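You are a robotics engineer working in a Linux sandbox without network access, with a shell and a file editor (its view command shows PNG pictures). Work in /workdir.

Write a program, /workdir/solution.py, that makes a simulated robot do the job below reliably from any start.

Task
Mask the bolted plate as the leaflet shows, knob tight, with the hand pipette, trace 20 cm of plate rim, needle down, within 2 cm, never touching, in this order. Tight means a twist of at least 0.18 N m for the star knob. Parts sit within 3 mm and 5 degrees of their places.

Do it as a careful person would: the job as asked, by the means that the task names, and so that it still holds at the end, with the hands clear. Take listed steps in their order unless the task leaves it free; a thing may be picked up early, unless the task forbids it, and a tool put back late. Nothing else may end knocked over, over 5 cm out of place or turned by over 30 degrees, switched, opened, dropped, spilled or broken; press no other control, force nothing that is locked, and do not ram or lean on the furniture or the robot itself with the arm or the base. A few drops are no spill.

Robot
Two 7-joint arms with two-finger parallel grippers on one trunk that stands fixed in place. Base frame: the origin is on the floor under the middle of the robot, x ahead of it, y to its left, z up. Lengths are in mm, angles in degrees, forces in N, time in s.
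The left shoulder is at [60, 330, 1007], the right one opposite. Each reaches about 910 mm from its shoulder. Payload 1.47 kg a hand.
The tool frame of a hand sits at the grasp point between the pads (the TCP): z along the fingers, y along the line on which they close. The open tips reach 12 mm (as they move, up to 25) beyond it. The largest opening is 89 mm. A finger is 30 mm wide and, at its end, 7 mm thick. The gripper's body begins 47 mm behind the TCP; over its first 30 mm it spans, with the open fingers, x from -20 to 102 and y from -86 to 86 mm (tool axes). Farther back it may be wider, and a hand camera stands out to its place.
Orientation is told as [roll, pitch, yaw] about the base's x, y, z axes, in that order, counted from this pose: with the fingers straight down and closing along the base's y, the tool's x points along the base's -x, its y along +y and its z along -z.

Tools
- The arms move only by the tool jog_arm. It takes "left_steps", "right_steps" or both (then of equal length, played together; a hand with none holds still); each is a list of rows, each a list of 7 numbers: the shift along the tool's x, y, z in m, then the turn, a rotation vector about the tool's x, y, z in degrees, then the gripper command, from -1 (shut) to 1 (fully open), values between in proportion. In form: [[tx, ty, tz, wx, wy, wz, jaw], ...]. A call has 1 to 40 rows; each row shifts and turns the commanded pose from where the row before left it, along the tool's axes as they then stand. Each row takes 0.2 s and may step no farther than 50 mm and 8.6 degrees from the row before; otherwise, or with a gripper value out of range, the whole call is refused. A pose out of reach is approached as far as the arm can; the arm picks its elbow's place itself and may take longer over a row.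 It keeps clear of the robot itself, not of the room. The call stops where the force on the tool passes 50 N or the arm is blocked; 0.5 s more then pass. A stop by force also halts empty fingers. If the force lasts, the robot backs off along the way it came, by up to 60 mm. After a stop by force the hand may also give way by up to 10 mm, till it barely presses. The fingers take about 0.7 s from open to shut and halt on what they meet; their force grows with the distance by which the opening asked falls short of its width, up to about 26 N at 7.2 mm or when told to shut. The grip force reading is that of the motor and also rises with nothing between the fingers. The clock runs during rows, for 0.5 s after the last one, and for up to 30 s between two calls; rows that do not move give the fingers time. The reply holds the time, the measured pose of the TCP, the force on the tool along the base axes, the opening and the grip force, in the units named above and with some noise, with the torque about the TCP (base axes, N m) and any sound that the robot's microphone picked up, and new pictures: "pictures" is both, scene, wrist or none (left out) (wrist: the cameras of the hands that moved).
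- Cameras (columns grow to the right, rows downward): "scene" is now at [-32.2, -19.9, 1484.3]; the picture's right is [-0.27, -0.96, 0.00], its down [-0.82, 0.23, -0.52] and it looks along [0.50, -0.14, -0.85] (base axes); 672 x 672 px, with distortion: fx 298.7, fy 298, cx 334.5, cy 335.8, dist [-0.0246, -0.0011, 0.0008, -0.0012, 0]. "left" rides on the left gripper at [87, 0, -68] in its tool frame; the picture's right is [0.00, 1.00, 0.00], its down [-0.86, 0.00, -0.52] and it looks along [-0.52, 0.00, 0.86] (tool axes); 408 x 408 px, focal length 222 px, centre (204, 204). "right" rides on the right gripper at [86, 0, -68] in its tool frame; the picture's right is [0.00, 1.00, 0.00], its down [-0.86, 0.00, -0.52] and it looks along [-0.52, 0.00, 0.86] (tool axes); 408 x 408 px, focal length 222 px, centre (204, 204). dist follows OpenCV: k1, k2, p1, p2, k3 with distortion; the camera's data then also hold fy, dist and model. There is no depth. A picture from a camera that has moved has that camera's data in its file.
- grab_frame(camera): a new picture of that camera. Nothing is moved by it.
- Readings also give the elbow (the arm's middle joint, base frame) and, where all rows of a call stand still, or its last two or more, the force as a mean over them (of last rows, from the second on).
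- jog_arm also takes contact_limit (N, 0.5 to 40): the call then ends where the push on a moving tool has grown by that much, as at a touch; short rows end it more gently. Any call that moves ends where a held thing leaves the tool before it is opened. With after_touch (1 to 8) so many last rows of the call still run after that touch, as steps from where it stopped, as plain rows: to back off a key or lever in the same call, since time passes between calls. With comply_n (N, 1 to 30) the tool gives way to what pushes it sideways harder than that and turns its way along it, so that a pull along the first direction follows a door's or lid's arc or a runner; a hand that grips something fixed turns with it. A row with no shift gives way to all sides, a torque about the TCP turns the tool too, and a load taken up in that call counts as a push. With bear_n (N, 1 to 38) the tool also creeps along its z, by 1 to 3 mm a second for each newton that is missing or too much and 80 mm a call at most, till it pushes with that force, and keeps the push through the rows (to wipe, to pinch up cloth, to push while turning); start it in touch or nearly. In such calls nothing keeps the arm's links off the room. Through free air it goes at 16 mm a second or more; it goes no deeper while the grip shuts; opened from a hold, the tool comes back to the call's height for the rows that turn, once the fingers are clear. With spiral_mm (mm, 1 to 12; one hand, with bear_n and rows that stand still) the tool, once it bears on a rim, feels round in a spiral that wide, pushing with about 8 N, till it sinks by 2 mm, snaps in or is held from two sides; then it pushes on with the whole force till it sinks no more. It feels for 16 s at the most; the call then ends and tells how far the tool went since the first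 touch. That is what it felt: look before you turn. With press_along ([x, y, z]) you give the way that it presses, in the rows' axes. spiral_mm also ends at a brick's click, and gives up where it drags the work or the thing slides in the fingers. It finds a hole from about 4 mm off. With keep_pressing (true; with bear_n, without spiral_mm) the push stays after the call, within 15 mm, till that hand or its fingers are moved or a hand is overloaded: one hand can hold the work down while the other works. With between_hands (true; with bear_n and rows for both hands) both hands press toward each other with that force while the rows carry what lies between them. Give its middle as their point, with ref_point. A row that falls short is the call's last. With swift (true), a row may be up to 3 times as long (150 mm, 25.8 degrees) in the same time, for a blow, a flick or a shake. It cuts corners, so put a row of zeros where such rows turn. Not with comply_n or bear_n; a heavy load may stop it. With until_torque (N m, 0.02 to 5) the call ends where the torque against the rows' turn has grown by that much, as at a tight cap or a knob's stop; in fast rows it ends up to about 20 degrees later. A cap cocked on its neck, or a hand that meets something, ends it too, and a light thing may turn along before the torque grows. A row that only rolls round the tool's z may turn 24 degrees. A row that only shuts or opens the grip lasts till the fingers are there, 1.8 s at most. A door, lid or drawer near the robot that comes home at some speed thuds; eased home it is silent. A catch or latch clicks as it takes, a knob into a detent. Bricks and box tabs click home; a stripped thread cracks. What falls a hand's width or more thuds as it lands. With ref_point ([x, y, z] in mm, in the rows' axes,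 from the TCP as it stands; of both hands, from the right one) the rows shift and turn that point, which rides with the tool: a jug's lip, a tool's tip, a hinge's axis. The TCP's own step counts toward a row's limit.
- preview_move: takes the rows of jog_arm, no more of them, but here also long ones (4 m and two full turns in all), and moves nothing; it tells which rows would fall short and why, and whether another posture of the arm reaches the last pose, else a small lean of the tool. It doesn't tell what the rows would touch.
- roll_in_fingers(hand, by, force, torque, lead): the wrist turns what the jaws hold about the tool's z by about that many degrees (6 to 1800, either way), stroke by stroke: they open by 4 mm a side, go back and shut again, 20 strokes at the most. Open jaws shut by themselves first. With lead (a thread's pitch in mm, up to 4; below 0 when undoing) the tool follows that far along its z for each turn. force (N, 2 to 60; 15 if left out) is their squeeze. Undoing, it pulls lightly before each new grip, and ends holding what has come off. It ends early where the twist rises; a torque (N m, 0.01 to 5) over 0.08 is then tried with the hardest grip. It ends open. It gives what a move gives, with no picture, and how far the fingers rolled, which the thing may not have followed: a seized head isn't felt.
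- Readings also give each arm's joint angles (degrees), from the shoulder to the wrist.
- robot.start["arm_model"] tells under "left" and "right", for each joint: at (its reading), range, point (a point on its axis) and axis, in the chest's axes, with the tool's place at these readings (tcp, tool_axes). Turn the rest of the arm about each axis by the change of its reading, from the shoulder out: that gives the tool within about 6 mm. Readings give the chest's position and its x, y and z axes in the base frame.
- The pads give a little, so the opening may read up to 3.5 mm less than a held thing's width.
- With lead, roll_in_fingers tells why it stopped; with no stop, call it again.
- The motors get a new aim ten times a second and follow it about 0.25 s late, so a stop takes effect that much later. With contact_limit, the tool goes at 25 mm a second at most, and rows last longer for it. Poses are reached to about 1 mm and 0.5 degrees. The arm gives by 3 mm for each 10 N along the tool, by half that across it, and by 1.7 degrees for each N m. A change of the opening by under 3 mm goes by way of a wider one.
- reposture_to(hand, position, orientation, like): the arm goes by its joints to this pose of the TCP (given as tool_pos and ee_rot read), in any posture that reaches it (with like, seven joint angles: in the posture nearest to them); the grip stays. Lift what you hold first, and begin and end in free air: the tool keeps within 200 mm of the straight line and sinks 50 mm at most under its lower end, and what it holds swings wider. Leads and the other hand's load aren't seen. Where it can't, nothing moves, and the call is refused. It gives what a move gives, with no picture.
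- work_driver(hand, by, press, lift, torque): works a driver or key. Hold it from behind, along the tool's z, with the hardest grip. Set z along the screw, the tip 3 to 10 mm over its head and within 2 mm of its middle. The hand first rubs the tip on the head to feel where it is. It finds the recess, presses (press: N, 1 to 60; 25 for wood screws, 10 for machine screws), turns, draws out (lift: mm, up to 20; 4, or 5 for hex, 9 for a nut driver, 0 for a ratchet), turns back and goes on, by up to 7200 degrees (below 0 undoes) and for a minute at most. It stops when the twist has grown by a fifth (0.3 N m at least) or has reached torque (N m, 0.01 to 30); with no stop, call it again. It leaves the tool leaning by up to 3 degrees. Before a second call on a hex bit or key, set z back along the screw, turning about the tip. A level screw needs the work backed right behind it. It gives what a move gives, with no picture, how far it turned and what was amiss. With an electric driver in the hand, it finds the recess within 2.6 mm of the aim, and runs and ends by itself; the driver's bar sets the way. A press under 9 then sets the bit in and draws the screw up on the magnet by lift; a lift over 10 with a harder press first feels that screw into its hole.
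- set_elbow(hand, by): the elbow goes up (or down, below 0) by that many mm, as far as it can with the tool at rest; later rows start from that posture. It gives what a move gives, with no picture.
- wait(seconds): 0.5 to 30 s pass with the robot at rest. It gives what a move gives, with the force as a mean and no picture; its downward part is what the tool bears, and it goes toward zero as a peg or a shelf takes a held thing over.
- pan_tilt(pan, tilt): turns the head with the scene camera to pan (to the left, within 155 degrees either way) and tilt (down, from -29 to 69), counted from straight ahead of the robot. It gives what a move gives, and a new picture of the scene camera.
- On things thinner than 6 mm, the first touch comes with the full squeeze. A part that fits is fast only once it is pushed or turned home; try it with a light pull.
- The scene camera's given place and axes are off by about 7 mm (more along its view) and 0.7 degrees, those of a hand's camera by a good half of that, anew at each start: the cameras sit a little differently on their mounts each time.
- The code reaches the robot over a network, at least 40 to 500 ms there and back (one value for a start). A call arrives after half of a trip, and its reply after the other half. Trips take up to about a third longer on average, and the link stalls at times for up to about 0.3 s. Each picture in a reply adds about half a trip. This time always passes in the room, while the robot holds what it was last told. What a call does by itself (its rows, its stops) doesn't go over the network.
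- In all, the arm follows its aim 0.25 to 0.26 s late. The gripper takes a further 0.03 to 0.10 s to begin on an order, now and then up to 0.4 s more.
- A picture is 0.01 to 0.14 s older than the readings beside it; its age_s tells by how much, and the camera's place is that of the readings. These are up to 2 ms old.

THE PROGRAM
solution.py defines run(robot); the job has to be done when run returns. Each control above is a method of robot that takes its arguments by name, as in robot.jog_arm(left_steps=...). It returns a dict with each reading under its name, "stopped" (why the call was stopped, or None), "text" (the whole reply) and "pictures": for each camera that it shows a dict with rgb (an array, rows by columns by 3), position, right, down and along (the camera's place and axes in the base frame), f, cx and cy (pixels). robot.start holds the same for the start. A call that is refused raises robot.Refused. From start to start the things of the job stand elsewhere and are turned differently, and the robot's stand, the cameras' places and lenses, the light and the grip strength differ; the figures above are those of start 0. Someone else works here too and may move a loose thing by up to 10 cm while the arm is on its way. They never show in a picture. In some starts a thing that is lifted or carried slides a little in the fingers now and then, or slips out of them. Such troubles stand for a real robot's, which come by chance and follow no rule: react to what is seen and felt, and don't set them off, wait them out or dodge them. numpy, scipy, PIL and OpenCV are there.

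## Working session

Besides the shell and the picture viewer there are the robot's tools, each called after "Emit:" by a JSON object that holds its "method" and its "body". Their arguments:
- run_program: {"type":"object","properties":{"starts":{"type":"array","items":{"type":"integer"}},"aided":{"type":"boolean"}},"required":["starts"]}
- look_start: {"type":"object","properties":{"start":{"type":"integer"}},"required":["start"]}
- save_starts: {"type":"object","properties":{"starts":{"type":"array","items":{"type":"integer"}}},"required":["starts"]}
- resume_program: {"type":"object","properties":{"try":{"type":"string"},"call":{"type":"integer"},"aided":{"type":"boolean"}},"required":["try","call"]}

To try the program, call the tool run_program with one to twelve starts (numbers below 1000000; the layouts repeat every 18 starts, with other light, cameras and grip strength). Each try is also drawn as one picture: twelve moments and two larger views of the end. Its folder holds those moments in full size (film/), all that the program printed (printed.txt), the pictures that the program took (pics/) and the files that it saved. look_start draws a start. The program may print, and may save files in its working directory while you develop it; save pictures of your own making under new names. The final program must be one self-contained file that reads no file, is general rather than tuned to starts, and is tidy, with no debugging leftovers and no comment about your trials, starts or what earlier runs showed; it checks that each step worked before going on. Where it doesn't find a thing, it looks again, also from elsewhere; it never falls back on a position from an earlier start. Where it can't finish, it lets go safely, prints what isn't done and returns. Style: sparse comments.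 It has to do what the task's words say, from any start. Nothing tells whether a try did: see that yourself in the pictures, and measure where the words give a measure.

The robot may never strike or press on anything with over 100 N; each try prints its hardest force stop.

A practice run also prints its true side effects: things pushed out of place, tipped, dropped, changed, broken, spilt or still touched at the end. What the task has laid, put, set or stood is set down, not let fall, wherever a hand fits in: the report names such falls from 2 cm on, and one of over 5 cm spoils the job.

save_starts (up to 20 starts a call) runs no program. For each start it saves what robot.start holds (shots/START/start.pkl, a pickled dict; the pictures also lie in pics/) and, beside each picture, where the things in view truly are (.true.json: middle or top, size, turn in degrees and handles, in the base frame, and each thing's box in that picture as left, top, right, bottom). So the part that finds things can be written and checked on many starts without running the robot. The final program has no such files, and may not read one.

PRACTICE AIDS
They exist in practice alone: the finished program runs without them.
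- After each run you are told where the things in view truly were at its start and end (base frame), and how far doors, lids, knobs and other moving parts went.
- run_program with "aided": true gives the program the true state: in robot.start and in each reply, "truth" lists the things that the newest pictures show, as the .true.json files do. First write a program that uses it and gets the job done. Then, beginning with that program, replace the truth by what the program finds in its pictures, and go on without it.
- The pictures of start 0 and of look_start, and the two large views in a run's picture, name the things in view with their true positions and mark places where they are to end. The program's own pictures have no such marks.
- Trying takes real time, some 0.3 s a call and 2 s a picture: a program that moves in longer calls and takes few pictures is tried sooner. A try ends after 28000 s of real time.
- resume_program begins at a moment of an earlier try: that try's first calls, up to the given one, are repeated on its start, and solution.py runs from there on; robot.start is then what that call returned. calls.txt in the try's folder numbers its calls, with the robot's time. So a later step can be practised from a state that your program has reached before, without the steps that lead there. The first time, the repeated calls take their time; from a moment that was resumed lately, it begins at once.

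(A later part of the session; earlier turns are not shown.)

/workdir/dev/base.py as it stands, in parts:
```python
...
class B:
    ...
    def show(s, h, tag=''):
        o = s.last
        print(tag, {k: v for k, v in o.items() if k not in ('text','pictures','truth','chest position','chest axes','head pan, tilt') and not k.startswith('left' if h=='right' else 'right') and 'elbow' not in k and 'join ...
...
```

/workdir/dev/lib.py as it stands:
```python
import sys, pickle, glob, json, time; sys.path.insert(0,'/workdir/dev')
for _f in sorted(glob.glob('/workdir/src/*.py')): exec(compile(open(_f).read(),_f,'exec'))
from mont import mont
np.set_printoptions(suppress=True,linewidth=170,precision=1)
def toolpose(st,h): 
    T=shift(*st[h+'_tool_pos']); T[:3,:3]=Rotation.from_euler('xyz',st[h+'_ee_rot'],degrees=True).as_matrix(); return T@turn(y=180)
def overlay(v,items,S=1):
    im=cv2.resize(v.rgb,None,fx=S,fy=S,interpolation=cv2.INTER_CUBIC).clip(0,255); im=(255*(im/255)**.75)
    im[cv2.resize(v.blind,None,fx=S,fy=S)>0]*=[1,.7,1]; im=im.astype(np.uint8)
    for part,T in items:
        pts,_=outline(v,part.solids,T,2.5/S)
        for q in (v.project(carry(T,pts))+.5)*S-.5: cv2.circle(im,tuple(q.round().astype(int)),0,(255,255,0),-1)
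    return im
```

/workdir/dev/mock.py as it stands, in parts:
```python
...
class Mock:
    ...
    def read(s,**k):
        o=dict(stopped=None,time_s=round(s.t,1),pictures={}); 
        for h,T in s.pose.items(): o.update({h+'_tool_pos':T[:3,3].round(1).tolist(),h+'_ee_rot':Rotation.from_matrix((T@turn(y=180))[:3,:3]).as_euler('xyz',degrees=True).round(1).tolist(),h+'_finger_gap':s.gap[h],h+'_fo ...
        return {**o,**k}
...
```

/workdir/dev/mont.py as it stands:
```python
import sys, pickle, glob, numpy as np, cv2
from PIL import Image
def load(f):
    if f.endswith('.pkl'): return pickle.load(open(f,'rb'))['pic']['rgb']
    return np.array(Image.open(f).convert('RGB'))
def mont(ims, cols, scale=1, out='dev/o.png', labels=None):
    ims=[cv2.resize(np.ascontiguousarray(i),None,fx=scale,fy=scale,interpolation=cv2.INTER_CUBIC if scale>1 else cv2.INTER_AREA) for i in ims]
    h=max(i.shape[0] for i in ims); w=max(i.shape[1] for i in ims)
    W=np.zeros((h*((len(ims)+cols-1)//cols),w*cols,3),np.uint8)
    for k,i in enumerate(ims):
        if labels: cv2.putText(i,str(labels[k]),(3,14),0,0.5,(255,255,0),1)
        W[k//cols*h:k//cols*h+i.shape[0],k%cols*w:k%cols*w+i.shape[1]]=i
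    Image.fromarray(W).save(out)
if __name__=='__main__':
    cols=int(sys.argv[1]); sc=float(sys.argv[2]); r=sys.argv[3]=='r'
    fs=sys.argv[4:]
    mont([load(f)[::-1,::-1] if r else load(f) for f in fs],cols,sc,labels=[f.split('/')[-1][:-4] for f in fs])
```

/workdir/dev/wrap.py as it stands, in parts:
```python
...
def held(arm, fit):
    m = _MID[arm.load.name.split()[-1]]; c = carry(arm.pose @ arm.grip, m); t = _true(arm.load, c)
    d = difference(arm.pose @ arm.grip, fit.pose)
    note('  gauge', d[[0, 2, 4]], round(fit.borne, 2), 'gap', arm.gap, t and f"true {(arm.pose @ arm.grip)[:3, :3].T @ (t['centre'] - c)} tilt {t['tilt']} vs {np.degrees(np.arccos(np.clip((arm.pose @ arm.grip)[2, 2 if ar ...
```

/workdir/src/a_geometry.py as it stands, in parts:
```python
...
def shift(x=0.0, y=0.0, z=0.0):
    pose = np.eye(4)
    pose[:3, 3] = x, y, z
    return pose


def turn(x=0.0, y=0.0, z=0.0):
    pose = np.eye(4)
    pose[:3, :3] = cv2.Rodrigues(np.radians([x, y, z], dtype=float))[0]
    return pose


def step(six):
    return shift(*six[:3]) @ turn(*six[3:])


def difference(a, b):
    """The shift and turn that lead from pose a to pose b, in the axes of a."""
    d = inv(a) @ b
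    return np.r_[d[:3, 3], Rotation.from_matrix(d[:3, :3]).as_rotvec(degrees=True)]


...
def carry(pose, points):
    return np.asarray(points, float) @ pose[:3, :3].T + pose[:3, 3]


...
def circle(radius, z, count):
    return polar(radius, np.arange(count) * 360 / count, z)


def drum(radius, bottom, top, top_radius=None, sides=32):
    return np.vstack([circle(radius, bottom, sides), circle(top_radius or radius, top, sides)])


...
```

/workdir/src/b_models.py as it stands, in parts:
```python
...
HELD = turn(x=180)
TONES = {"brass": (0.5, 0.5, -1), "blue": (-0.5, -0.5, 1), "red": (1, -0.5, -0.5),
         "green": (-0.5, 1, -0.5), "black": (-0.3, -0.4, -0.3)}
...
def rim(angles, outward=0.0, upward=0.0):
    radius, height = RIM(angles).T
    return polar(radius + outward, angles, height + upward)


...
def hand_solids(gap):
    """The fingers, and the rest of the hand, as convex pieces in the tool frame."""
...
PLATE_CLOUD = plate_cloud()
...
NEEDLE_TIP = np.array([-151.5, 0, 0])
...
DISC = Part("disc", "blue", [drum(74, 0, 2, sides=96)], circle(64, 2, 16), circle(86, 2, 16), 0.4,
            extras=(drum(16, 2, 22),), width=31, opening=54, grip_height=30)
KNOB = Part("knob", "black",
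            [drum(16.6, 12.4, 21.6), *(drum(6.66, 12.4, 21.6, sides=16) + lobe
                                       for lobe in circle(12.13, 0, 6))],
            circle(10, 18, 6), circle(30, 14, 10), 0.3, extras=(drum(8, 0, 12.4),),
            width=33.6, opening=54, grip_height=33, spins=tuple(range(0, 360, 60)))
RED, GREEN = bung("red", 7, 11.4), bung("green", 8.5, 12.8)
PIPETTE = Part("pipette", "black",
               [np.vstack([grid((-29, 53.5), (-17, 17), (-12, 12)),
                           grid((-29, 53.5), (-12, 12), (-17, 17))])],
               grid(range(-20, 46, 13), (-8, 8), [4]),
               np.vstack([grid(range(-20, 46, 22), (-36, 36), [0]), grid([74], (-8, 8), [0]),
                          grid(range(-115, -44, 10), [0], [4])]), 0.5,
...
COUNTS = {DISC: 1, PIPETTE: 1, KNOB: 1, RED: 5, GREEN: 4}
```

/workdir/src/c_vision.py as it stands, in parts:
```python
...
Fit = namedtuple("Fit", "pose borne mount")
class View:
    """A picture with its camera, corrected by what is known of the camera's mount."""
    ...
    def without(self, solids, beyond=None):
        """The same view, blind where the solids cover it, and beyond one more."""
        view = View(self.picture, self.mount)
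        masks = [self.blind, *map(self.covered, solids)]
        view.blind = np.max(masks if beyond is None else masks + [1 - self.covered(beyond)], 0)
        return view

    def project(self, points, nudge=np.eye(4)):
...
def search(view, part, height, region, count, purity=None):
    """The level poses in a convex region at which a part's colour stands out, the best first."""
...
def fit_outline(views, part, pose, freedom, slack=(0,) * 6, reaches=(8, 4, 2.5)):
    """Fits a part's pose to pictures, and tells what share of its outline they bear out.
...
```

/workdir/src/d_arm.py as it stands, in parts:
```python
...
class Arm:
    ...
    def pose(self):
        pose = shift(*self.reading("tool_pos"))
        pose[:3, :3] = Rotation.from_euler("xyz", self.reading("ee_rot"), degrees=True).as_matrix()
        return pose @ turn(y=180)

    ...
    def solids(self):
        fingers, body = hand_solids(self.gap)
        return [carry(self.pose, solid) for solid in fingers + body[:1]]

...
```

```bash
cd /workdir && cat > dev/show.sh <<'E'
# show.sh RUN FROM_LINE_FROM_END
grep -v '^PIC' runs/$1/log.txt | tail -$2 | sed -E "s/'contact_limit'/cl/; s/stopped in row/st/; s/jog_arm/j/" | cut -c1-${3:-200}
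E
bash dev/show.sh 011_start1 22 330; echo; bash dev/show.sh 011_start2 16 330; grep -h -B1 set_elbow runs/011_start3/log.txt | grep -v PIC | sed -E 's/F \[[^]]*\]//' | cut -c1-140 | head -14
```

```text
j l 31 {cl: 5} t 115.1 [415.4, -149.7, 802.8] [-0.1, 0.0, 120.1] F [-2.7, 1.6, 4.6] gap 31.6 q [36, 37, 21, 95, -16, 50, 4]  st 31 (left hand): the force on the tool changed by as much as was asked; the commanded pose now lies on the row's line, as far along as the tool got
[14]   press 5 [ 0.9 -0.1  0.5] [] [-2.7  1.5 -4.6]
j l 1  t 116.0 [415.5, -149.8, 802.8] [0.2, -0.4, 120.1] F [0.3, -0.7, -0.2] gap 40.8 q [36, 38, 21, 95, -16, 51, 4]  
j l 5  t 117.6 [415.8, -148.8, 858.1] [0.2, -0.2, 120.1] F [-0.1, 0.3, 0.4] gap 40.8 q [35, 32, 22, 93, -14, 57, 2]  
j l 35  t 127.7 [221.8, 675.4, 1079.2] [0.2, 0.0, -115.0] F [0.0, -0.1, 0.8] gap 40.8 q [-33, -22, -26, 117, -9, 82, 9]  
j r 8  t 129.9 [315.9, -592.5, 909.8] [-0.1, 0.1, 134.6] F [1.0, 0.6, -0.6] gap 88.7 q [-41, -16, -5, 143, -2, 52, 1]  
[15] plan knob right 0.0 [ 315.5 -592.7  739.2] [366.5 -45.8 772.2   0.    0.  -12.5]
j r 5  t 133.6 [316.9, -590.6, 826.9] [0.0, -0.3, 121.7] F [-0.1, 0.4, 0.0] gap 53.9 q [-41, -5, -4, 149, -1, 37, 13]  
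[16]   seen knob [ 315.3 -592.8  750.7] err [ 0.3  0.2 -1.3] 0.0
j r 4  t 135.8 [314.6, -593.4, 803.9] [0.1, 0.1, 122.9] F [0.0, -0.4, -0.4] gap 53.9 q [-41, -2, -5, 150, 0, 32, 12]  
j r 5 {cl: 6} t 137.4 [316.1, -592.8, 780.8] [0.1, 0.2, 122.9] F [1.0, -0.9, -0.2] gap 53.9 q [-41, 3, -5, 150, 0, 27, 11]  
j r 3 {cl: 6} t 138.6 [315.5, -593.6, 771.7] [0.1, 0.2, 122.9] F [-0.3, 0.8, -0.4] gap 53.9 q [-41, 4, -5, 150, 0, 25, 11]  
j r 1  t 139.7 [314.9, -593.0, 772.1] [-0.3, -0.1, 122.4] F [-0.3, -0.9, 0.8] gap 33.3 q [-41, 4, -5, 150, 2, 25, 10]  
[17]   gauge [ 0.2 -0.2 -0.1] 0.74 gap 33.3 true [ 0.  -0.   1.3] tilt 0 vs 0.3
j r 7  t 142.0 [314.2, -592.4, 825.8] [-0.3, -0.1, 122.4] F [0.3, -0.3, -0.2] gap 33.5 q [-41, -5, -5, 149, 0, 36, 12]  
j r 17  t 147.3 [416.0, -150.0, 886.3] [-0.1, 0.0, -149.8] F [-0.4, -0.6, -0.3] gap 33.2 q [0, -8, 27, 139, 5, 48, -7]  
j r 3  t 148.4 [414.1, -151.4, 861.2] [-0.1, -0.1, -149.9] F [1.3, 0.1, -0.2] gap 33.2 q [0, -5, 27, 141, 4, 44, -6]  
[18]   gauge [-12.4  -0.2  55.8] 0.48 gap 33.2 true [  0.1   0.3 -10.8] tilt 7 vs 0.1
j r 2  t 149.6 [415.9, -150.1, 856.0] [-0.2, -0.1, -149.9] F [-1.4, 0.8, 3.1] gap 33.2 q [0, -4, 27, 141, 3, 43, -6]  
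j r 2  t 150.6 [417.2, -149.4, 855.9] [0.4, 0.1, -149.5] F [-4.0, -1.0, 15.0] gap 33.2 q [0, -4, 27, 141, 2, 42, -5]  
j r 3  t 151.7 [419.5, -148.5, 853.9] [0.2, 0.8, -150.0] F [-0.6, -0.1, 24.0] gap 33.2 q [0, -3, 27, 141, 2, 41, -5]  
j r 2  t 152.7 [420.5, -148.2, 852.3] [0.0, 1.1, -150.0] F [5.5, 1.3, 27.8] gap 33.2 q [0, -3, 27, 141, 2, 40, -5]  

j r 2 {cl: 6} t 594.3 [360.9, 134.0, 785.0] [-0.4, 0.0, -74.6] F [0.0, -0.3, 0.3] gap 33.3 q [35, 32, 24, 108, -18, 44, -37]  
j r 1  t 595.4 [361.1, 134.0, 785.4] [-0.4, 0.0, -74.6] F [0.3, -0.5, 1.1] gap 16.2 q [35, 32, 24, 108, -18, 44, -37]  
[41]   gauge [0.7 1.2 1.6] 0.99 gap 16.2 true [1.5 0.4 0.5] tilt 0 vs 0.4
j r 7  t 597.8 [360.7, 133.6, 838.7] [-0.4, 0.0, -74.6] F [0.3, -1.3, 0.6] gap 16.2 q [34, 27, 26, 106, -15, 50, -39]  
set_elbow r 0 {'by': 150} t 599.3 [360.8, 133.6, 838.8] [-0.4, 0.0, -74.6] F [0.0, 0.2, 0.2] gap 16.2 q [34, 27, 26, 106, -15, 50, -39]  
j r 14  t 602.9 [421.4, -0.3, 880.5] [-18.3, 15.2, -153.0] F [0.4, -0.6, -0.7] gap 16.2 q [18, 2, 22, 137, 33, 27, -18]  
j r 3  t 604.2 [422.0, 13.1, 859.4] [-18.3, 15.3, -152.9] F [0.4, 0.5, -0.1] gap 16.2 q [19, 6, 23, 136, 32, 23, -17]  
[42]   gauge [2.1 3.9 9.6] 0.86 gap 16.2 true [ 1.7 -0.2  1. ] tilt 23 vs 23.7
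j r 3  t 605.7 [425.1, 13.8, 851.5] [-17.9, 14.9, -152.8] F [-0.6, -0.4, -0.8] gap 16.2 q [19, 8, 22, 135, 31, 22, -16]  
j r 2  t 606.7 [424.6, 16.0, 848.6] [-17.9, 14.9, -152.8] F [0.1, 0.3, 0.3] gap 16.2 q [19, 8, 22, 135, 31, 21, -16]  
j r 1  t 607.5 [425.2, 16.8, 844.7] [-18.3, 15.2, -152.9] F [-0.4, 0.9, -0.6] gap 16.2 q [19, 9, 23, 135, 32, 20, -18]  
[42]   lined [ 0.4 -0.4]
j r 11 {cl: 9} t 609.6 [424.1, 19.0, 839.2] [-18.3, 15.1, -152.8] F [-2.3, -0.6, 2.1] gap 16.2 q [19, 10, 23, 135, 32, 19, -18]  st 8 (right hand): the force on the tool changed by as much as was asked; the commanded pose now lies on the row's line, as far along as the tool got
[42]   press 9 [-1.   0.2  6.7] [] [-1.7 -1.3 -2.3]
j r 8 {cl: 16} t 611.4 [423.9, 19.1, 838.8] [-18.3, 15.1, -152.8] F [-2.7, -2.7, 2.3] gap 16.2 q [19, 10, 23, 135, 32, 19, -18]  st 6 (right hand): the force on the tool changed by as much as was asked; the commanded pose now lies on the row's line, as far along as the tool got
[42]   press 16 [-1.3  0.3  6.4] [] [-2.9  0.1 -3.4]
set_elbow l 0 {'by': 150} t 1.1 [451.4, 286.4, 1031.8] [0.0, 0.0, 0.0]  gap 89.0 q [50, -21, -38, 123, -13, 75, -162]  
--
set_elbow l 0 {'by': 150} t 20.9 [220.0, 674.4, 1078.7] [-0.1, -0.1, -115.4]  gap 89.0 q [-28, -23, -30, 118, -11, 82, 10]  
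--
[6] calib left 0.97 [563.3 -99.6 739.2] -0.21 [1.7 0.3 3.6 0.2 0.1 0.2]
set_elbow l 0 {'by': 150} t 45.4 [583.4, -83.6, 916.5] [9.3, -3.2, -108.5]  gap 89.0 q [48, 34, -13, 81, 9, 56, 105]  
jog_arm l 34  t 53.0 [222.0, 673.8, 1079.8] [0.1, 0.0, -114.9]  gap 89.0 q [-12, -28, -41, 117, -18, 85, 17]  
set_elbow r 0 {'by': 150} t 54.3 [220.3, -673.8, 1080.6] [0.1, -0.1, 115.2]  gap 88.8 q [-45, -20, -16, 117, -6, 82, 5]  
--
set_elbow r 0 {'by': 150} t 65.2 [581.2, -121.6, 906.6] [-19.8, 15.9, 148.8]  gap 88.8 q [-7, 9, 29, 128, -12, 19, 59]  
--
set_elbow r 0 {'by': 150} t 69.7 [615.2, -53.1, 908.3] [22.2, 0.0, -158.1]  gap 88.8 q [22, 37, 18, 77, -33, 76, 26]  
--
set_elbow r 0 {'by': 150} t 74.5 [653.5, -146.2, 909.7] [-14.7, 16.9, -110.1]  gap 88.8 q [7, 36, 4, 77, 20, 72, -69]  
```

```bash
cd /workdir && for s in 1 2 3 4 5 11; do echo "== $s"; grep -E 'gauge|grasp failed|feel' runs/011_start$s/log.txt | python3 -c "
import sys,re
for l in sys.stdin:
    m=re.search(r'true \[(.*)\] tilt (\S+) vs (\S+)',l)
    if m:
        v=list(map(float,m[1].split()))
        if max(map(abs,v))<2.2 and abs(float(m[2])-float(m[3]))<2: continue
    print(l.rstrip()[:140])
"; done
```

```text
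== 1
[18]   gauge [-12.4  -0.2  55.8] 0.48 gap 33.2 true [  0.1   0.3 -10.8] tilt 7 vs 0.1
== 2
== 3
[16] grasp failed None 0.3
[53]   gauge [1.8 1.6 0.1] 0.45 gap 34.2 true [-3.7 -0.5 -1.2] tilt 1 vs 0.0
[54]   gauge [2.5 3.  1.3] 0.41 gap 34.2 true [-7.8 -0.  -2.4] tilt 3 vs 0.1
[55]   gauge [-1.3  1.3  1.6] 0.37 gap 34.2 true [-8.1 -0.4 -1. ] tilt 2 vs 0.4
== 4
[53]   gauge [-2.7  0.3 -1.9] 0.82 gap 34.0 true [-2.6  0.6 -0.4] tilt 1 vs 0.1
[54]   gauge [-2.4  0.2 -2.1] 0.79 gap 34.0 true [-2.5  0.1 -0.1] tilt 1 vs 0.1
[55]   gauge [-2.6  0.1 -2.1] 0.81 gap 34.0 true [-2.8  0.5 -0.6] tilt 1 vs 0.2
== 5
[14]   feel [ 0.1 -0.6  0.1] []
[47] grasp failed None 37.9
[48] grasp failed None 38.1
[49] grasp failed None 37.6
[50] grasp failed None 37.8
[51] grasp failed None 38.2
[52] grasp failed None 37.6
== 11
[45]   feel [-2.8  1.1  0.7] ['snap']
[47] grasp failed None 38.9
[48] grasp failed None 38.5
[49] grasp failed None 38.2
[50] grasp failed None 38.8
[51] grasp failed None 38.5
[52] grasp failed None 38.8
```

```bash
cd /workdir && for s in 3 4; do grep -A30 'plan pipette' runs/011_start$s/log.txt | grep '^\[' | cut -c1-130; done; grep -E 'plan pipette|seen pip' runs/011_start{5,11}/log.txt | cut -c1-130 | sed -n '1,2p;13,14p'; python3 dev/mont.py 3 1 n runs/011_start1/v_01{6,7}_*.pkl runs/011_start3/v_0{50,51,53}_*.pkl runs/011_start2/v_041*
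```

```text
[48] plan pipette right 1.9 [ 705.7 -391.5  756.8] [648.6  -5.4 768.8   0.    0.   17.5]
[49]   seen pipette [ 658.3 -401.6  756.8] err [ 0.3  0.4 -0.2] 1.9
[50]   gauge [-0.3 -0.3  0.9] 0.66 gap 34.2 true [-0.6 -0.2  0.5] tilt 90 vs 89.7
[50] facing 60 0.1866843750911955
[51]   gauge [-1.  -0.5 -0.1] 0.52 gap 34.2 true [-0.6  0.4  0.2] tilt 0 vs 0.0
[52]   gauge [-0.9 -1.6  1.3] 0.59 gap 34.2 true [-0.3 -0.7  0.7] tilt 0 vs 0.0
[53]   gauge [1.8 1.6 0.1] 0.45 gap 34.2 true [-3.7 -0.5 -1.2] tilt 1 vs 0.0
[54]   gauge [2.5 3.  1.3] 0.41 gap 34.2 true [-7.8 -0.  -2.4] tilt 3 vs 0.1
[55]   gauge [-1.3  1.3  1.6] 0.37 gap 34.2 true [-8.1 -0.4 -1. ] tilt 2 vs 0.4
[48] plan pipette right 0.2 [ 600.8 -637.4  756.1] [622.1 -29.6 768.1   0.    0.   48. ]
[49]   seen pipette [ 555.1 -652.8  756.1] err [ 0.1 -0.8 -0.9] 0.2
[50]   gauge [-0.4 -0.1 -0.3] 0.73 gap 34.0 true [0.2 0.7 0.9] tilt 90 vs 90.0
[50] facing 60 1.3044086786101972
[51]   gauge [-0.1  0.1 -0.8] 0.81 gap 34.0 true [0.4 0.6 0.7] tilt 1 vs 0.5
[52]   gauge [ 0.3  0.2 -0.8] 0.76 gap 34.0 true [0.4 0.2 0.7] tilt 0 vs 0.2
[53]   gauge [-2.7  0.3 -1.9] 0.82 gap 34.0 true [-2.6  0.6 -0.4] tilt 1 vs 0.1
[54]   gauge [-2.4  0.2 -2.1] 0.79 gap 34.0 true [-2.5  0.1 -0.1] tilt 1 vs 0.1
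[55]   gauge [-2.6  0.1 -2.1] 0.81 gap 34.0 true [-2.8  0.5 -0.6] tilt 1 vs 0.2
runs/011_start5/log.txt:[46] plan pipette right 3.6 [ 394.6 -447.3  755.9] [357.  -19.9 772.5  14.4   4.3  36.6]
runs/011_start5/log.txt:[47]   seen pipette [ 347.7 -461.1  755.9] err [-0.3  0.9 -1.1] 3.6
runs/011_start11/log.txt:[46] plan pipette right 8.0 [ 501.8 -408.8  756.4] [454.  -10.8 775.4  18.4  12.   43.9]
runs/011_start11/log.txt:[47]   seen pipette [ 460.5 -434.6  756.4] err [-0.5 -0.6 -0.6] 8.2
```

View /workdir/dev/o.png

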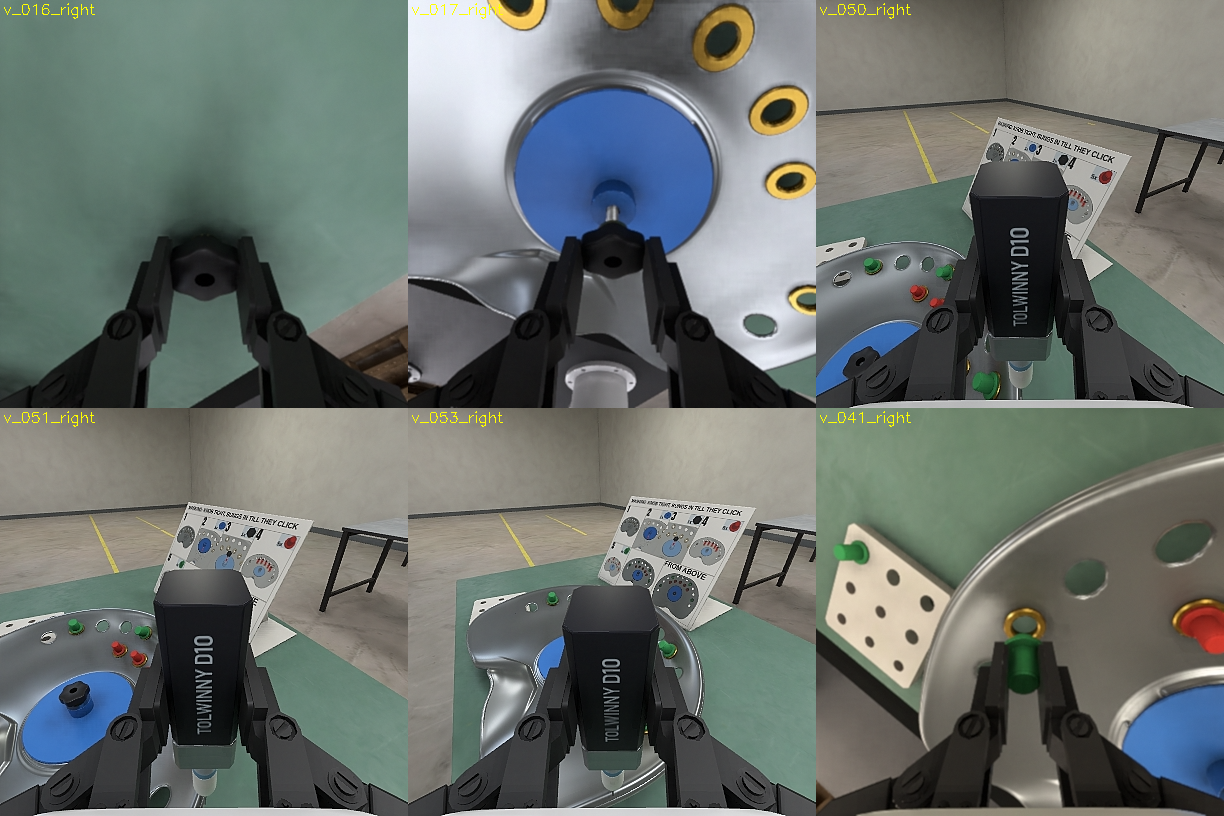

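```bash
cd /workdir && cat > dev/held.py <<'E'
exec(open('/workdir/dev/lib.py').read())
def cases(runs):
    out=[]
    for r in runs:
        mounts={}; part=None; k=0
        for l in open(r+'/log.txt'):
            m=re.match(r'\[(\d+)\] calib (\w+) \S+ \[.*?\] \S+ \[(.*)\]',l)
            if m: mounts[m[2]]=step(np.array(m[3].split(),float))
            m=re.match(r'\[\d+\] plan (disc|knob|red bung|green bung|pipette)',l)
            if m: part=next(p for p in COUNTS if p.name==m[1]); k=0
            m=re.match(r'\[(\d+)\] +gauge .* true \[(.*)\] tilt (\S+) vs (\S+)',l)
            if m:
                f=glob.glob(f'{r}/v_{int(m[1])-1:03d}_*.pkl')[0]; h=f.split('_')[-1][:-4]; d=pickle.load(open(f,'rb'))
                T=toolpose(d['st'],h); gap=d['st'][h+'_finger_gap']
                fingers,body=hand_solids(gap)
                v=View(d['pic'],mounts[h])
                mid=dict(disc=[0,0,11],knob=[0,0,11.5],bung=[0,0,6],pipette=[-48.5,0,0])[part.name.split()[-1]]
                t=[t for t in d['truth'] if part.name.split()[-1] in t['name']]
                t=min(t,key=lambda t:norm(t['centre']-T[:3,3]))
                c=carry(inv(T),t['centre'])
                grip=shift(c[0]-mid[0],0,c[2]+mid[2])@HELD
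                out.append(dict(f=f,part=part,k=k,view=v,T=T,gap=gap,grip=grip,true=np.array(m[2].split(),float),dt=float(m[3])-float(m[4]),t=t,solids=[carry(T,s) for s in fingers+body[:1]])); k+=1
    return out
if __name__=='__main__':
    C=cases(['runs/010_start0','runs/011_start3','runs/011_start5'])
    ims=[]
    for part in (RED,GREEN):
        cs=[c for c in C if c['part'] is part and c['k']==1]
        print(cs[0]['t'])
        for c in cs[::len(cs)//4][:4]:
            ims.append(overlay(c['view'].without(c['solids']),[(part,c['T']@c['grip'])],5)[220*5:310*5,174*5:234*5])
    mont(ims,4)
E
python3 dev/held.py
```

```text
{'name': 'masking bung', 'centre': [512.0, -149.0, 814.0], 'size': [23.0, 23.0, 32.0], 'yaw': -162.0, 'tilt': 24, 'foot_top_z': [793.0, 834.0]}
{'name': 'masking bung', 'centre': [523.0, -60.0, 829.0], 'size': [26.0, 26.0, 32.0], 'yaw': -81.0, 'tilt': 45, 'foot_top_z': [805.0, 853.0]}
```

View /workdir/dev/o.png

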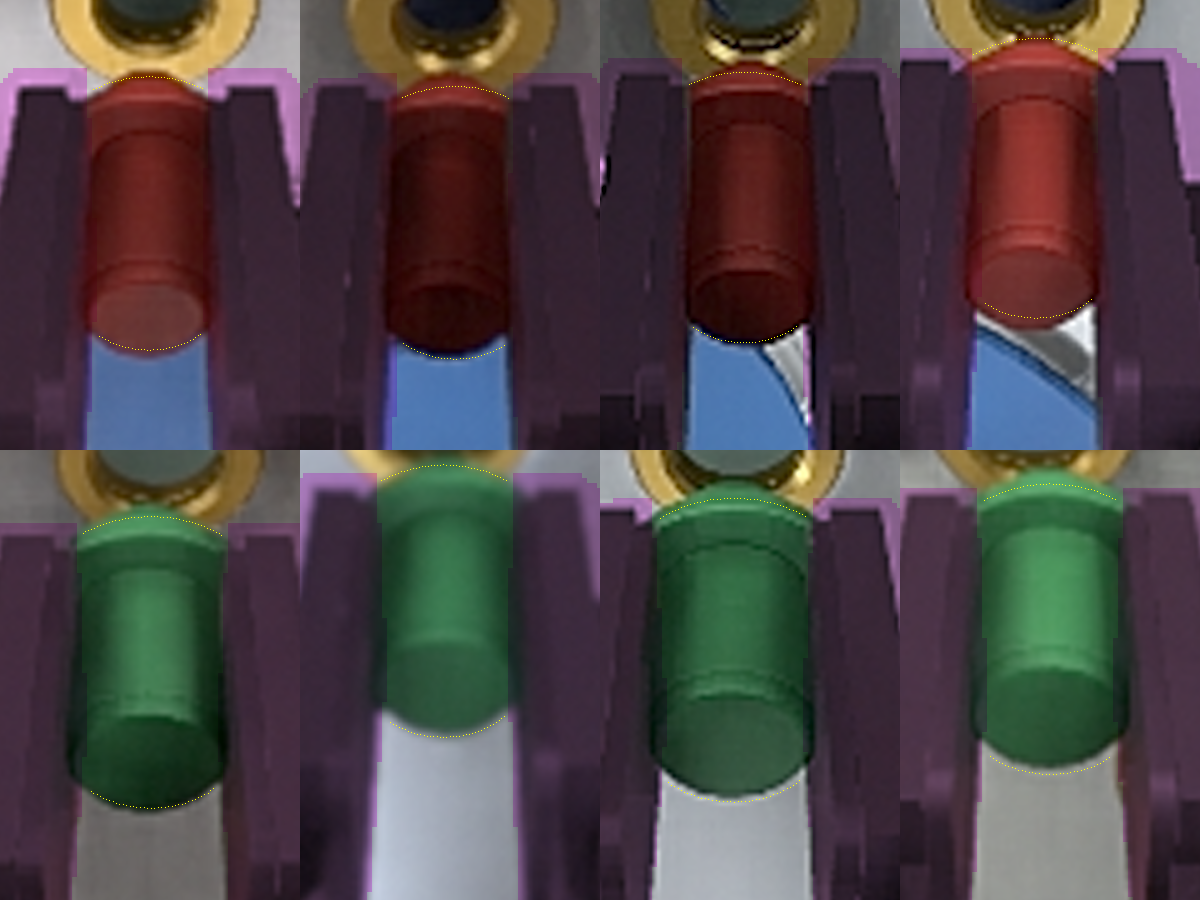

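```bash
cd /workdir && cat > dev/h1.py <<'E'
exec(open('/workdir/dev/held.py').read().split("if __name__")[0])
C=cases(['runs/010_start0']+[f'runs/011_start{s}' for s in (1,2,3,4,5,11)])
pickle.dump([{**c,'part':c['part'].name,'view':(c['view'].picture,c['view'].mount)} for c in C],open('/tmp/held.pkl','wb'))
TONES['red']=(1,-1.3,.3)
for part,stem,fl in ((RED,7,11.4),(GREEN,8.5,12.8)):
    cs=[c for c in C if c['part'] is part and c['k']==1][::2]
    vs=[c['view'].without(c['solids']) for c in cs]
    for top,rt,L in [(21,stem-3,10),(21,stem-2,10),(21,stem-3,11),(21,stem-2,11),(21,stem-1,11),(21,stem-3,12),(22,stem-2,10),(22,stem-3,11)]:
        P=replace(part,solids=[drum(stem,2,top,stem-.25),drum(fl,0,2),drum(rt,-L,-6,stem)])
        R=[]
        for c,v in zip(cs,vs):
            p=c['T']@c['grip']; f=fit_outline([v],P,p,(0.2,0,3,0,4,0),reaches=(6,4,2.5)); R.append([*difference(p,f.pose)[[0,2,4]],f.borne*100])
        print(part.name,top,rt,L,np.median(R,0),np.std(R,0))
E
python3 dev/h1.py
```

```text
red bung 21 4 10 [ 0.2  0.5 -1.9 95.2] [0.5 0.6 0.7 5. ]
red bung 21 5 10 [ 0.1  1.   1.8 94.1] [0.5 0.6 0.6 4.5]
red bung 21 4 11 [ 0.2  0.6  0.9 93.3] [0.5 0.6 0.6 5.5]
red bung 21 5 11 [ 0.2  1.3  4.3 94.1] [0.4 0.6 0.9 4.5]
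red bung 21 6 11 [ 0.2  2.3  7.9 92.2] [0.3 0.7 0.9 5.3]
red bung 21 4 12 [ 0.2  1.2  3.1 93.3] [0.5 0.6 0.5 5.2]
red bung 22 5 10 [-0.2 -0.3  3.5 91.7] [0.4 0.7 1.  4.6]
red bung 22 4 11 [-0.2 -0.6  2.3 91.2] [0.6 0.8 0.9 4.8]
green bung 21 5.5 10 [ 0.5 -0.1 -2.3 89.5] [0.9 1.2 1.1 4.9]
green bung 21 6.5 10 [ 0.1  0.   1.2 91.6] [0.7 1.  0.8 5.8]
green bung 21 5.5 11 [ 0.3  0.2  0.6 90.1] [0.9 1.1 0.7 5.3]
green bung 21 6.5 11 [ 0.1  0.5  3.8 91. ] [0.7 1.  0.6 5.9]
green bung 21 7.5 11 [ 0.   1.2  7.9 91.6] [0.8 1.1 0.6 6.1]
green bung 21 5.5 12 [ 0.2  0.3  2.6 89.8] [0.8 1.  0.6 5.9]
green bung 22 6.5 10 [-0.2 -0.9  3.  89.8] [0.5 0.6 0.6 5. ]
green bung 22 5.5 11 [-0.2 -1.1  1.7 89.1] [0.6 0.7 0.6 5.2]
```

```bash
cd /workdir && cat > dev/h2.py <<'E'
exec(open('/workdir/dev/lib.py').read())
C=pickle.load(open('/tmp/held.pkl','rb'))
TONES['red']=(1,-1.3,.3)
for P,stem in ((RED,7),(GREEN,8.5)):
    if len(P.solids)<3: P.solids.append(drum(stem-3,-10.7,-6,stem))
PIV={DISC:11,KNOB:14,RED:9,GREEN:9,PIPETTE:0}; TIP={DISC:[0,0,0],KNOB:[0,0,0],RED:[0,0,-11],GREEN:[0,0,-11],PIPETTE:NEEDLE_TIP}
def fit_held(view,part,pose,free):
    piv=shift(z=PIV[part]); P=replace(part,solids=[s-[0,0,PIV[part]] for s in part.solids]); pose=pose@piv
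    down=-pose[2,:3]*[1,0,1]; best=None
    for slide in (0,4,8,12,16):
        for tip in (0,-6,6):
            f=fit_outline([view],P,pose@shift(*down*slide)@turn(y=tip),free,reaches=(7,4,2.5))
            d=difference(pose,f.pose); al=d[:3]@down/max(norm(down),.1); off=norm(d[:3]-al*down/max(norm(down),.1))
            s=f.borne-0.002*abs(al)-0.01*max(-al,0)-0.01*off-0.003*abs(d[4])
            if best is None or s>best[0]: best=s,Fit(f.pose@inv(piv),f.borne,None)
    return best[1]
rng=np.random.default_rng(0)
for part,free in ((DISC,(2,0,3,0,4,0)),(KNOB,(.3,0,3,0,4,0)),(RED,(.3,0,3,0,4,0)),(GREEN,(.3,0,3,0,4,0)),(PIPETTE,(3,0,2,0,4,0))):
    if len(sys.argv)>1 and part.name.split()[0] not in sys.argv: continue
    cs=[c for c in C if c['part']==part.name and c['k']>0]
    if part in (RED,GREEN): cs=cs[::2]
    R=[]; t=time.time()
    for c in cs:
        v=View(*c['view']).without(c['solids']); p=c['T']@c['grip']; piv=shift(z=PIV[part])
        down=-p[2,:3]*[1,0,1] if part is PIPETTE else np.array([0,0,-1.])
        wrong=p@piv@turn(y=rng.uniform(-8,8))@shift(*-down*rng.uniform(0,12))@inv(piv)
        f=fit_held(v,part,wrong,free); e=carry(inv(p)@f.pose,TIP[part])-TIP[part]
        R.append([e[0],e[2],difference(p,f.pose)[4],100*f.borne,c['dt']])
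    R=np.array(R); print(part.name,len(R),'s/fit',round((time.time()-t)/len(R),1),'med',np.median(R,0),'std',R.std(0))
    print(R.T if part in(KNOB,PIPETTE,DISC) else R[np.argsort(-abs(R[:,0]))[:3]])
E
python3 dev/h2.py
```

```text
disc 7 s/fit 1.8 med [-0.3  0.4  0.3 90.8 -0.1] std [0.6 0.4 0.4 8.5 0.3]
[[-0.9 -0.3  0.2 -0.6 -0.2 -0.8  1. ]
 [ 0.3  0.4  0.8  1.6  0.2  0.4  0.7]
 [ 0.8  0.3  0.3 -0.6  0.6 -0.  -0.1]
 [73.2 90.8 91.4 75.9 98.7 88.  91.3]
 [-0.2 -0.2  0.6 -0.1 -0.1 -0.3 -0.1]]
knob 7 s/fit 1.6 med [ 0.6 -0.7 -1.7 81.4  0.7] std [0.8 1.1 2.6 6.5 2.3]
[[ 0.5  2.4  0.1  0.2  0.6  1.2  2. ]
 [-0.3 -1.5 -0.3 -0.8 -1.1 -0.7  2.1]
 [-1.7 -8.1 -1.6  0.5 -1.1 -1.9 -3.8]
 [81.4 75.6 80.7 91.5 80.3 93.2 91.5]
 [ 0.8  6.9 -0.2 -0.1  0.7  1.   0.7]]
red bung 15 s/fit 1.5 med [ 0.5  0.9  0.1 94.5 -0.2] std [0.7 0.7 0.7 4.8 0.4]
[[ 1.8  0.9 -0.8 95.3 -0.3]
 [ 1.7  1.3 -0.2 97.2  0. ]
 [ 1.3  0.6  0.8 94.5  0.2]]
green bung 12 s/fit 2.2 med [ 0.7  0.3 -0.4 90.  -0.3] std [ 7.   4.  12.4 17.   0.3]
[[-19.7  -5.   26.8  96.9  -0.3]
 [-15.4   5.9  36.3  76.8  -0.4]
 [ -4.9   5.6   6.1  45.5  -0.1]]
pipette 15 s/fit 1.6 med [-0.  -2.8 -0.8 66.   0.5] std [ 0.7  3.3  1.6 10.2  0.9]
[[-0.6 -0.  -0.2  0.4 -1.  -0.4 -0.6  0.1 -0.   2.1 -0.4  0.1  0.1  0.3  0.4]
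 [-2.8 -7.8  0.2 -9.5  1.9 -0.2  1.8 -4.4 -6.3 -0.1 -2.7 -2.5 -4.5 -5.5 -5. ]
 [-0.2 -2.7  0.6 -3.9  1.5  0.3  1.6 -1.9 -3.  -0.3 -0.7 -0.8 -1.9 -2.1 -2.1]
 [68.5 63.6 66.3 61.6 66.  51.5 58.8 56.4 61.4 52.  79.5 75.3 82.5 79.9 81.6]
 [-0.2 -0.3 -0.3  0.6 -0.3  0.   0.   1.   2.9  1.6  0.5 -0.2  0.9  0.9  0.8]]
```

```bash
cd /workdir && cat > dev/h3.py <<'E'
src=open('/workdir/dev/h2.py').read().split("rng=")[0]; exec(src)
cs=[c for c in C if c['part']=='green bung' and c['k']>0]
for tone in [(-.5,1,-.5),(-.9,1,-.35),(-1,1,-.5),(-.7,.7,-.5)]:
    TONES['green']=tone; R=[]; ims=[]; rng=np.random.default_rng(0)
    for c in cs:
        v=View(*c['view']).without(c['solids']); p=c['T']@c['grip']; piv=shift(z=9)
        wrong=p@piv@turn(y=rng.uniform(-8,8))@shift(z=rng.uniform(0,12))@inv(piv)
        f=fit_held(v,GREEN,wrong,(.3,0,3,0,4,0)); e=carry(inv(p)@f.pose,TIP[GREEN])-TIP[GREEN]
        R.append([e[0],e[2],difference(p,f.pose)[4],100*f.borne])
        if abs(e[0])>3: ims.append(overlay(v,[(GREEN,f.pose)],3)[200*3:320*3,164*3:244*3])
    R=np.array(R); print(tone,(abs(R[:,0])>3).sum(),np.median(R,0),R.std(0))
    if tone[0]==-.5: mont(ims,5)
E
python3 dev/h3.py
```

```text
(-0.5, 1, -0.5) 2 [ 0.5  0.2 -0.5 91. ] [ 4.5  2.7  5.9 15.1]
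(-0.9, 1, -0.35) 3 [ 1.5  0.6 -0.2 91.9] [ 4.8  1.6  6.3 11.1]
(-1, 1, -0.5) 3 [ 1.4  0.6 -0.8 91.1] [ 5.2  1.5  7.9 10.7]
(-0.7, 0.7, -0.5) 2 [ 1.7  0.6 -1.9 89. ] [2.1 1.3 4.5 6.1]
```

View /workdir/dev/o.png

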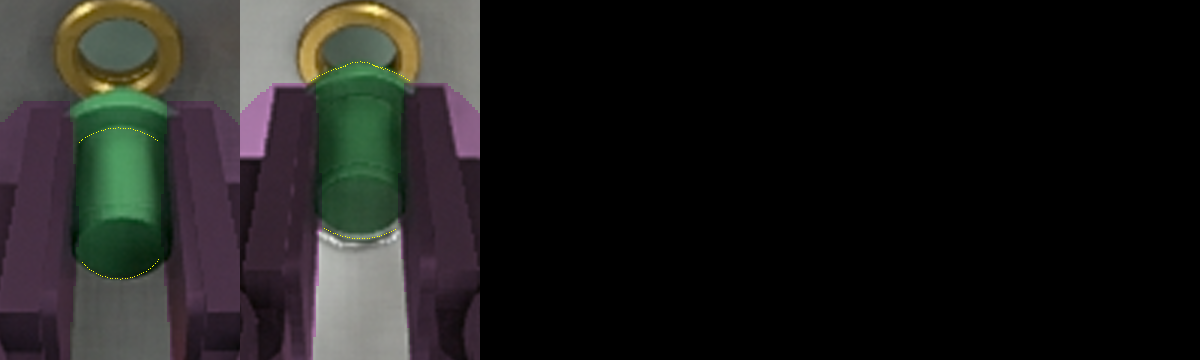

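```bash
cd /workdir && cat > dev/r1.py <<'E'
exec(open('/workdir/dev/lib.py').read())
r='runs/011_start4'
mounts={}
for l in open(r+'/log.txt'):
    m=re.match(r'\[(\d+)\] calib (\w+) \S+ \[(.*?)\] (\S+) \[(.*)\]',l)
    if m: mounts[m[2]]=(step(np.array(m[5].split(),float)),shift(*np.array(m[3].split(),float))@turn(z=float(m[4])))
d=pickle.load(open(r+'/v_000_scene.pkl','rb')); print([t for t in d['truth'] if 'plate' in t['name']])
e=rim(np.arange(0,360.),2.4); print(e.min(0),e.max(0),PLATE_CLOUD[:,2].max())
ims=[]
for f in [glob.glob(f'{r}/v_{n:03d}_*')[0] for n in (1,2,3,4,5,7)]:
    h=f.split('_')[-1][:-4]; d=pickle.load(open(f,'rb')); v=View(d['pic'],mounts[h][0]); S=2
    im=overlay(v,[],S)
    for (o,u),col in (((2.4,0),(255,255,0)),((-8,4),(255,0,255))):
        for q in (v.project(carry(mounts[h][1],rim(np.arange(-90,91,5),o,u)))+.5)*S-.5: cv2.circle(im,tuple(q.round().astype(int)),2,col,-1)
    ims.append(im)
mont(ims,3,0.6)
E
python3 dev/r1.py
```

```text
[{'name': 'bolted seat plate', 'centre': [462.0, -300.0, 791.0], 'size': [477.0, 353.0, 103.0], 'yaw': -90.0, 'tilt': 0, 'foot_top_z': [740.0, 843.0]}]
[-179.  -239.7   32.1] [174.9 239.7 100.4] 106.24450575493664
```

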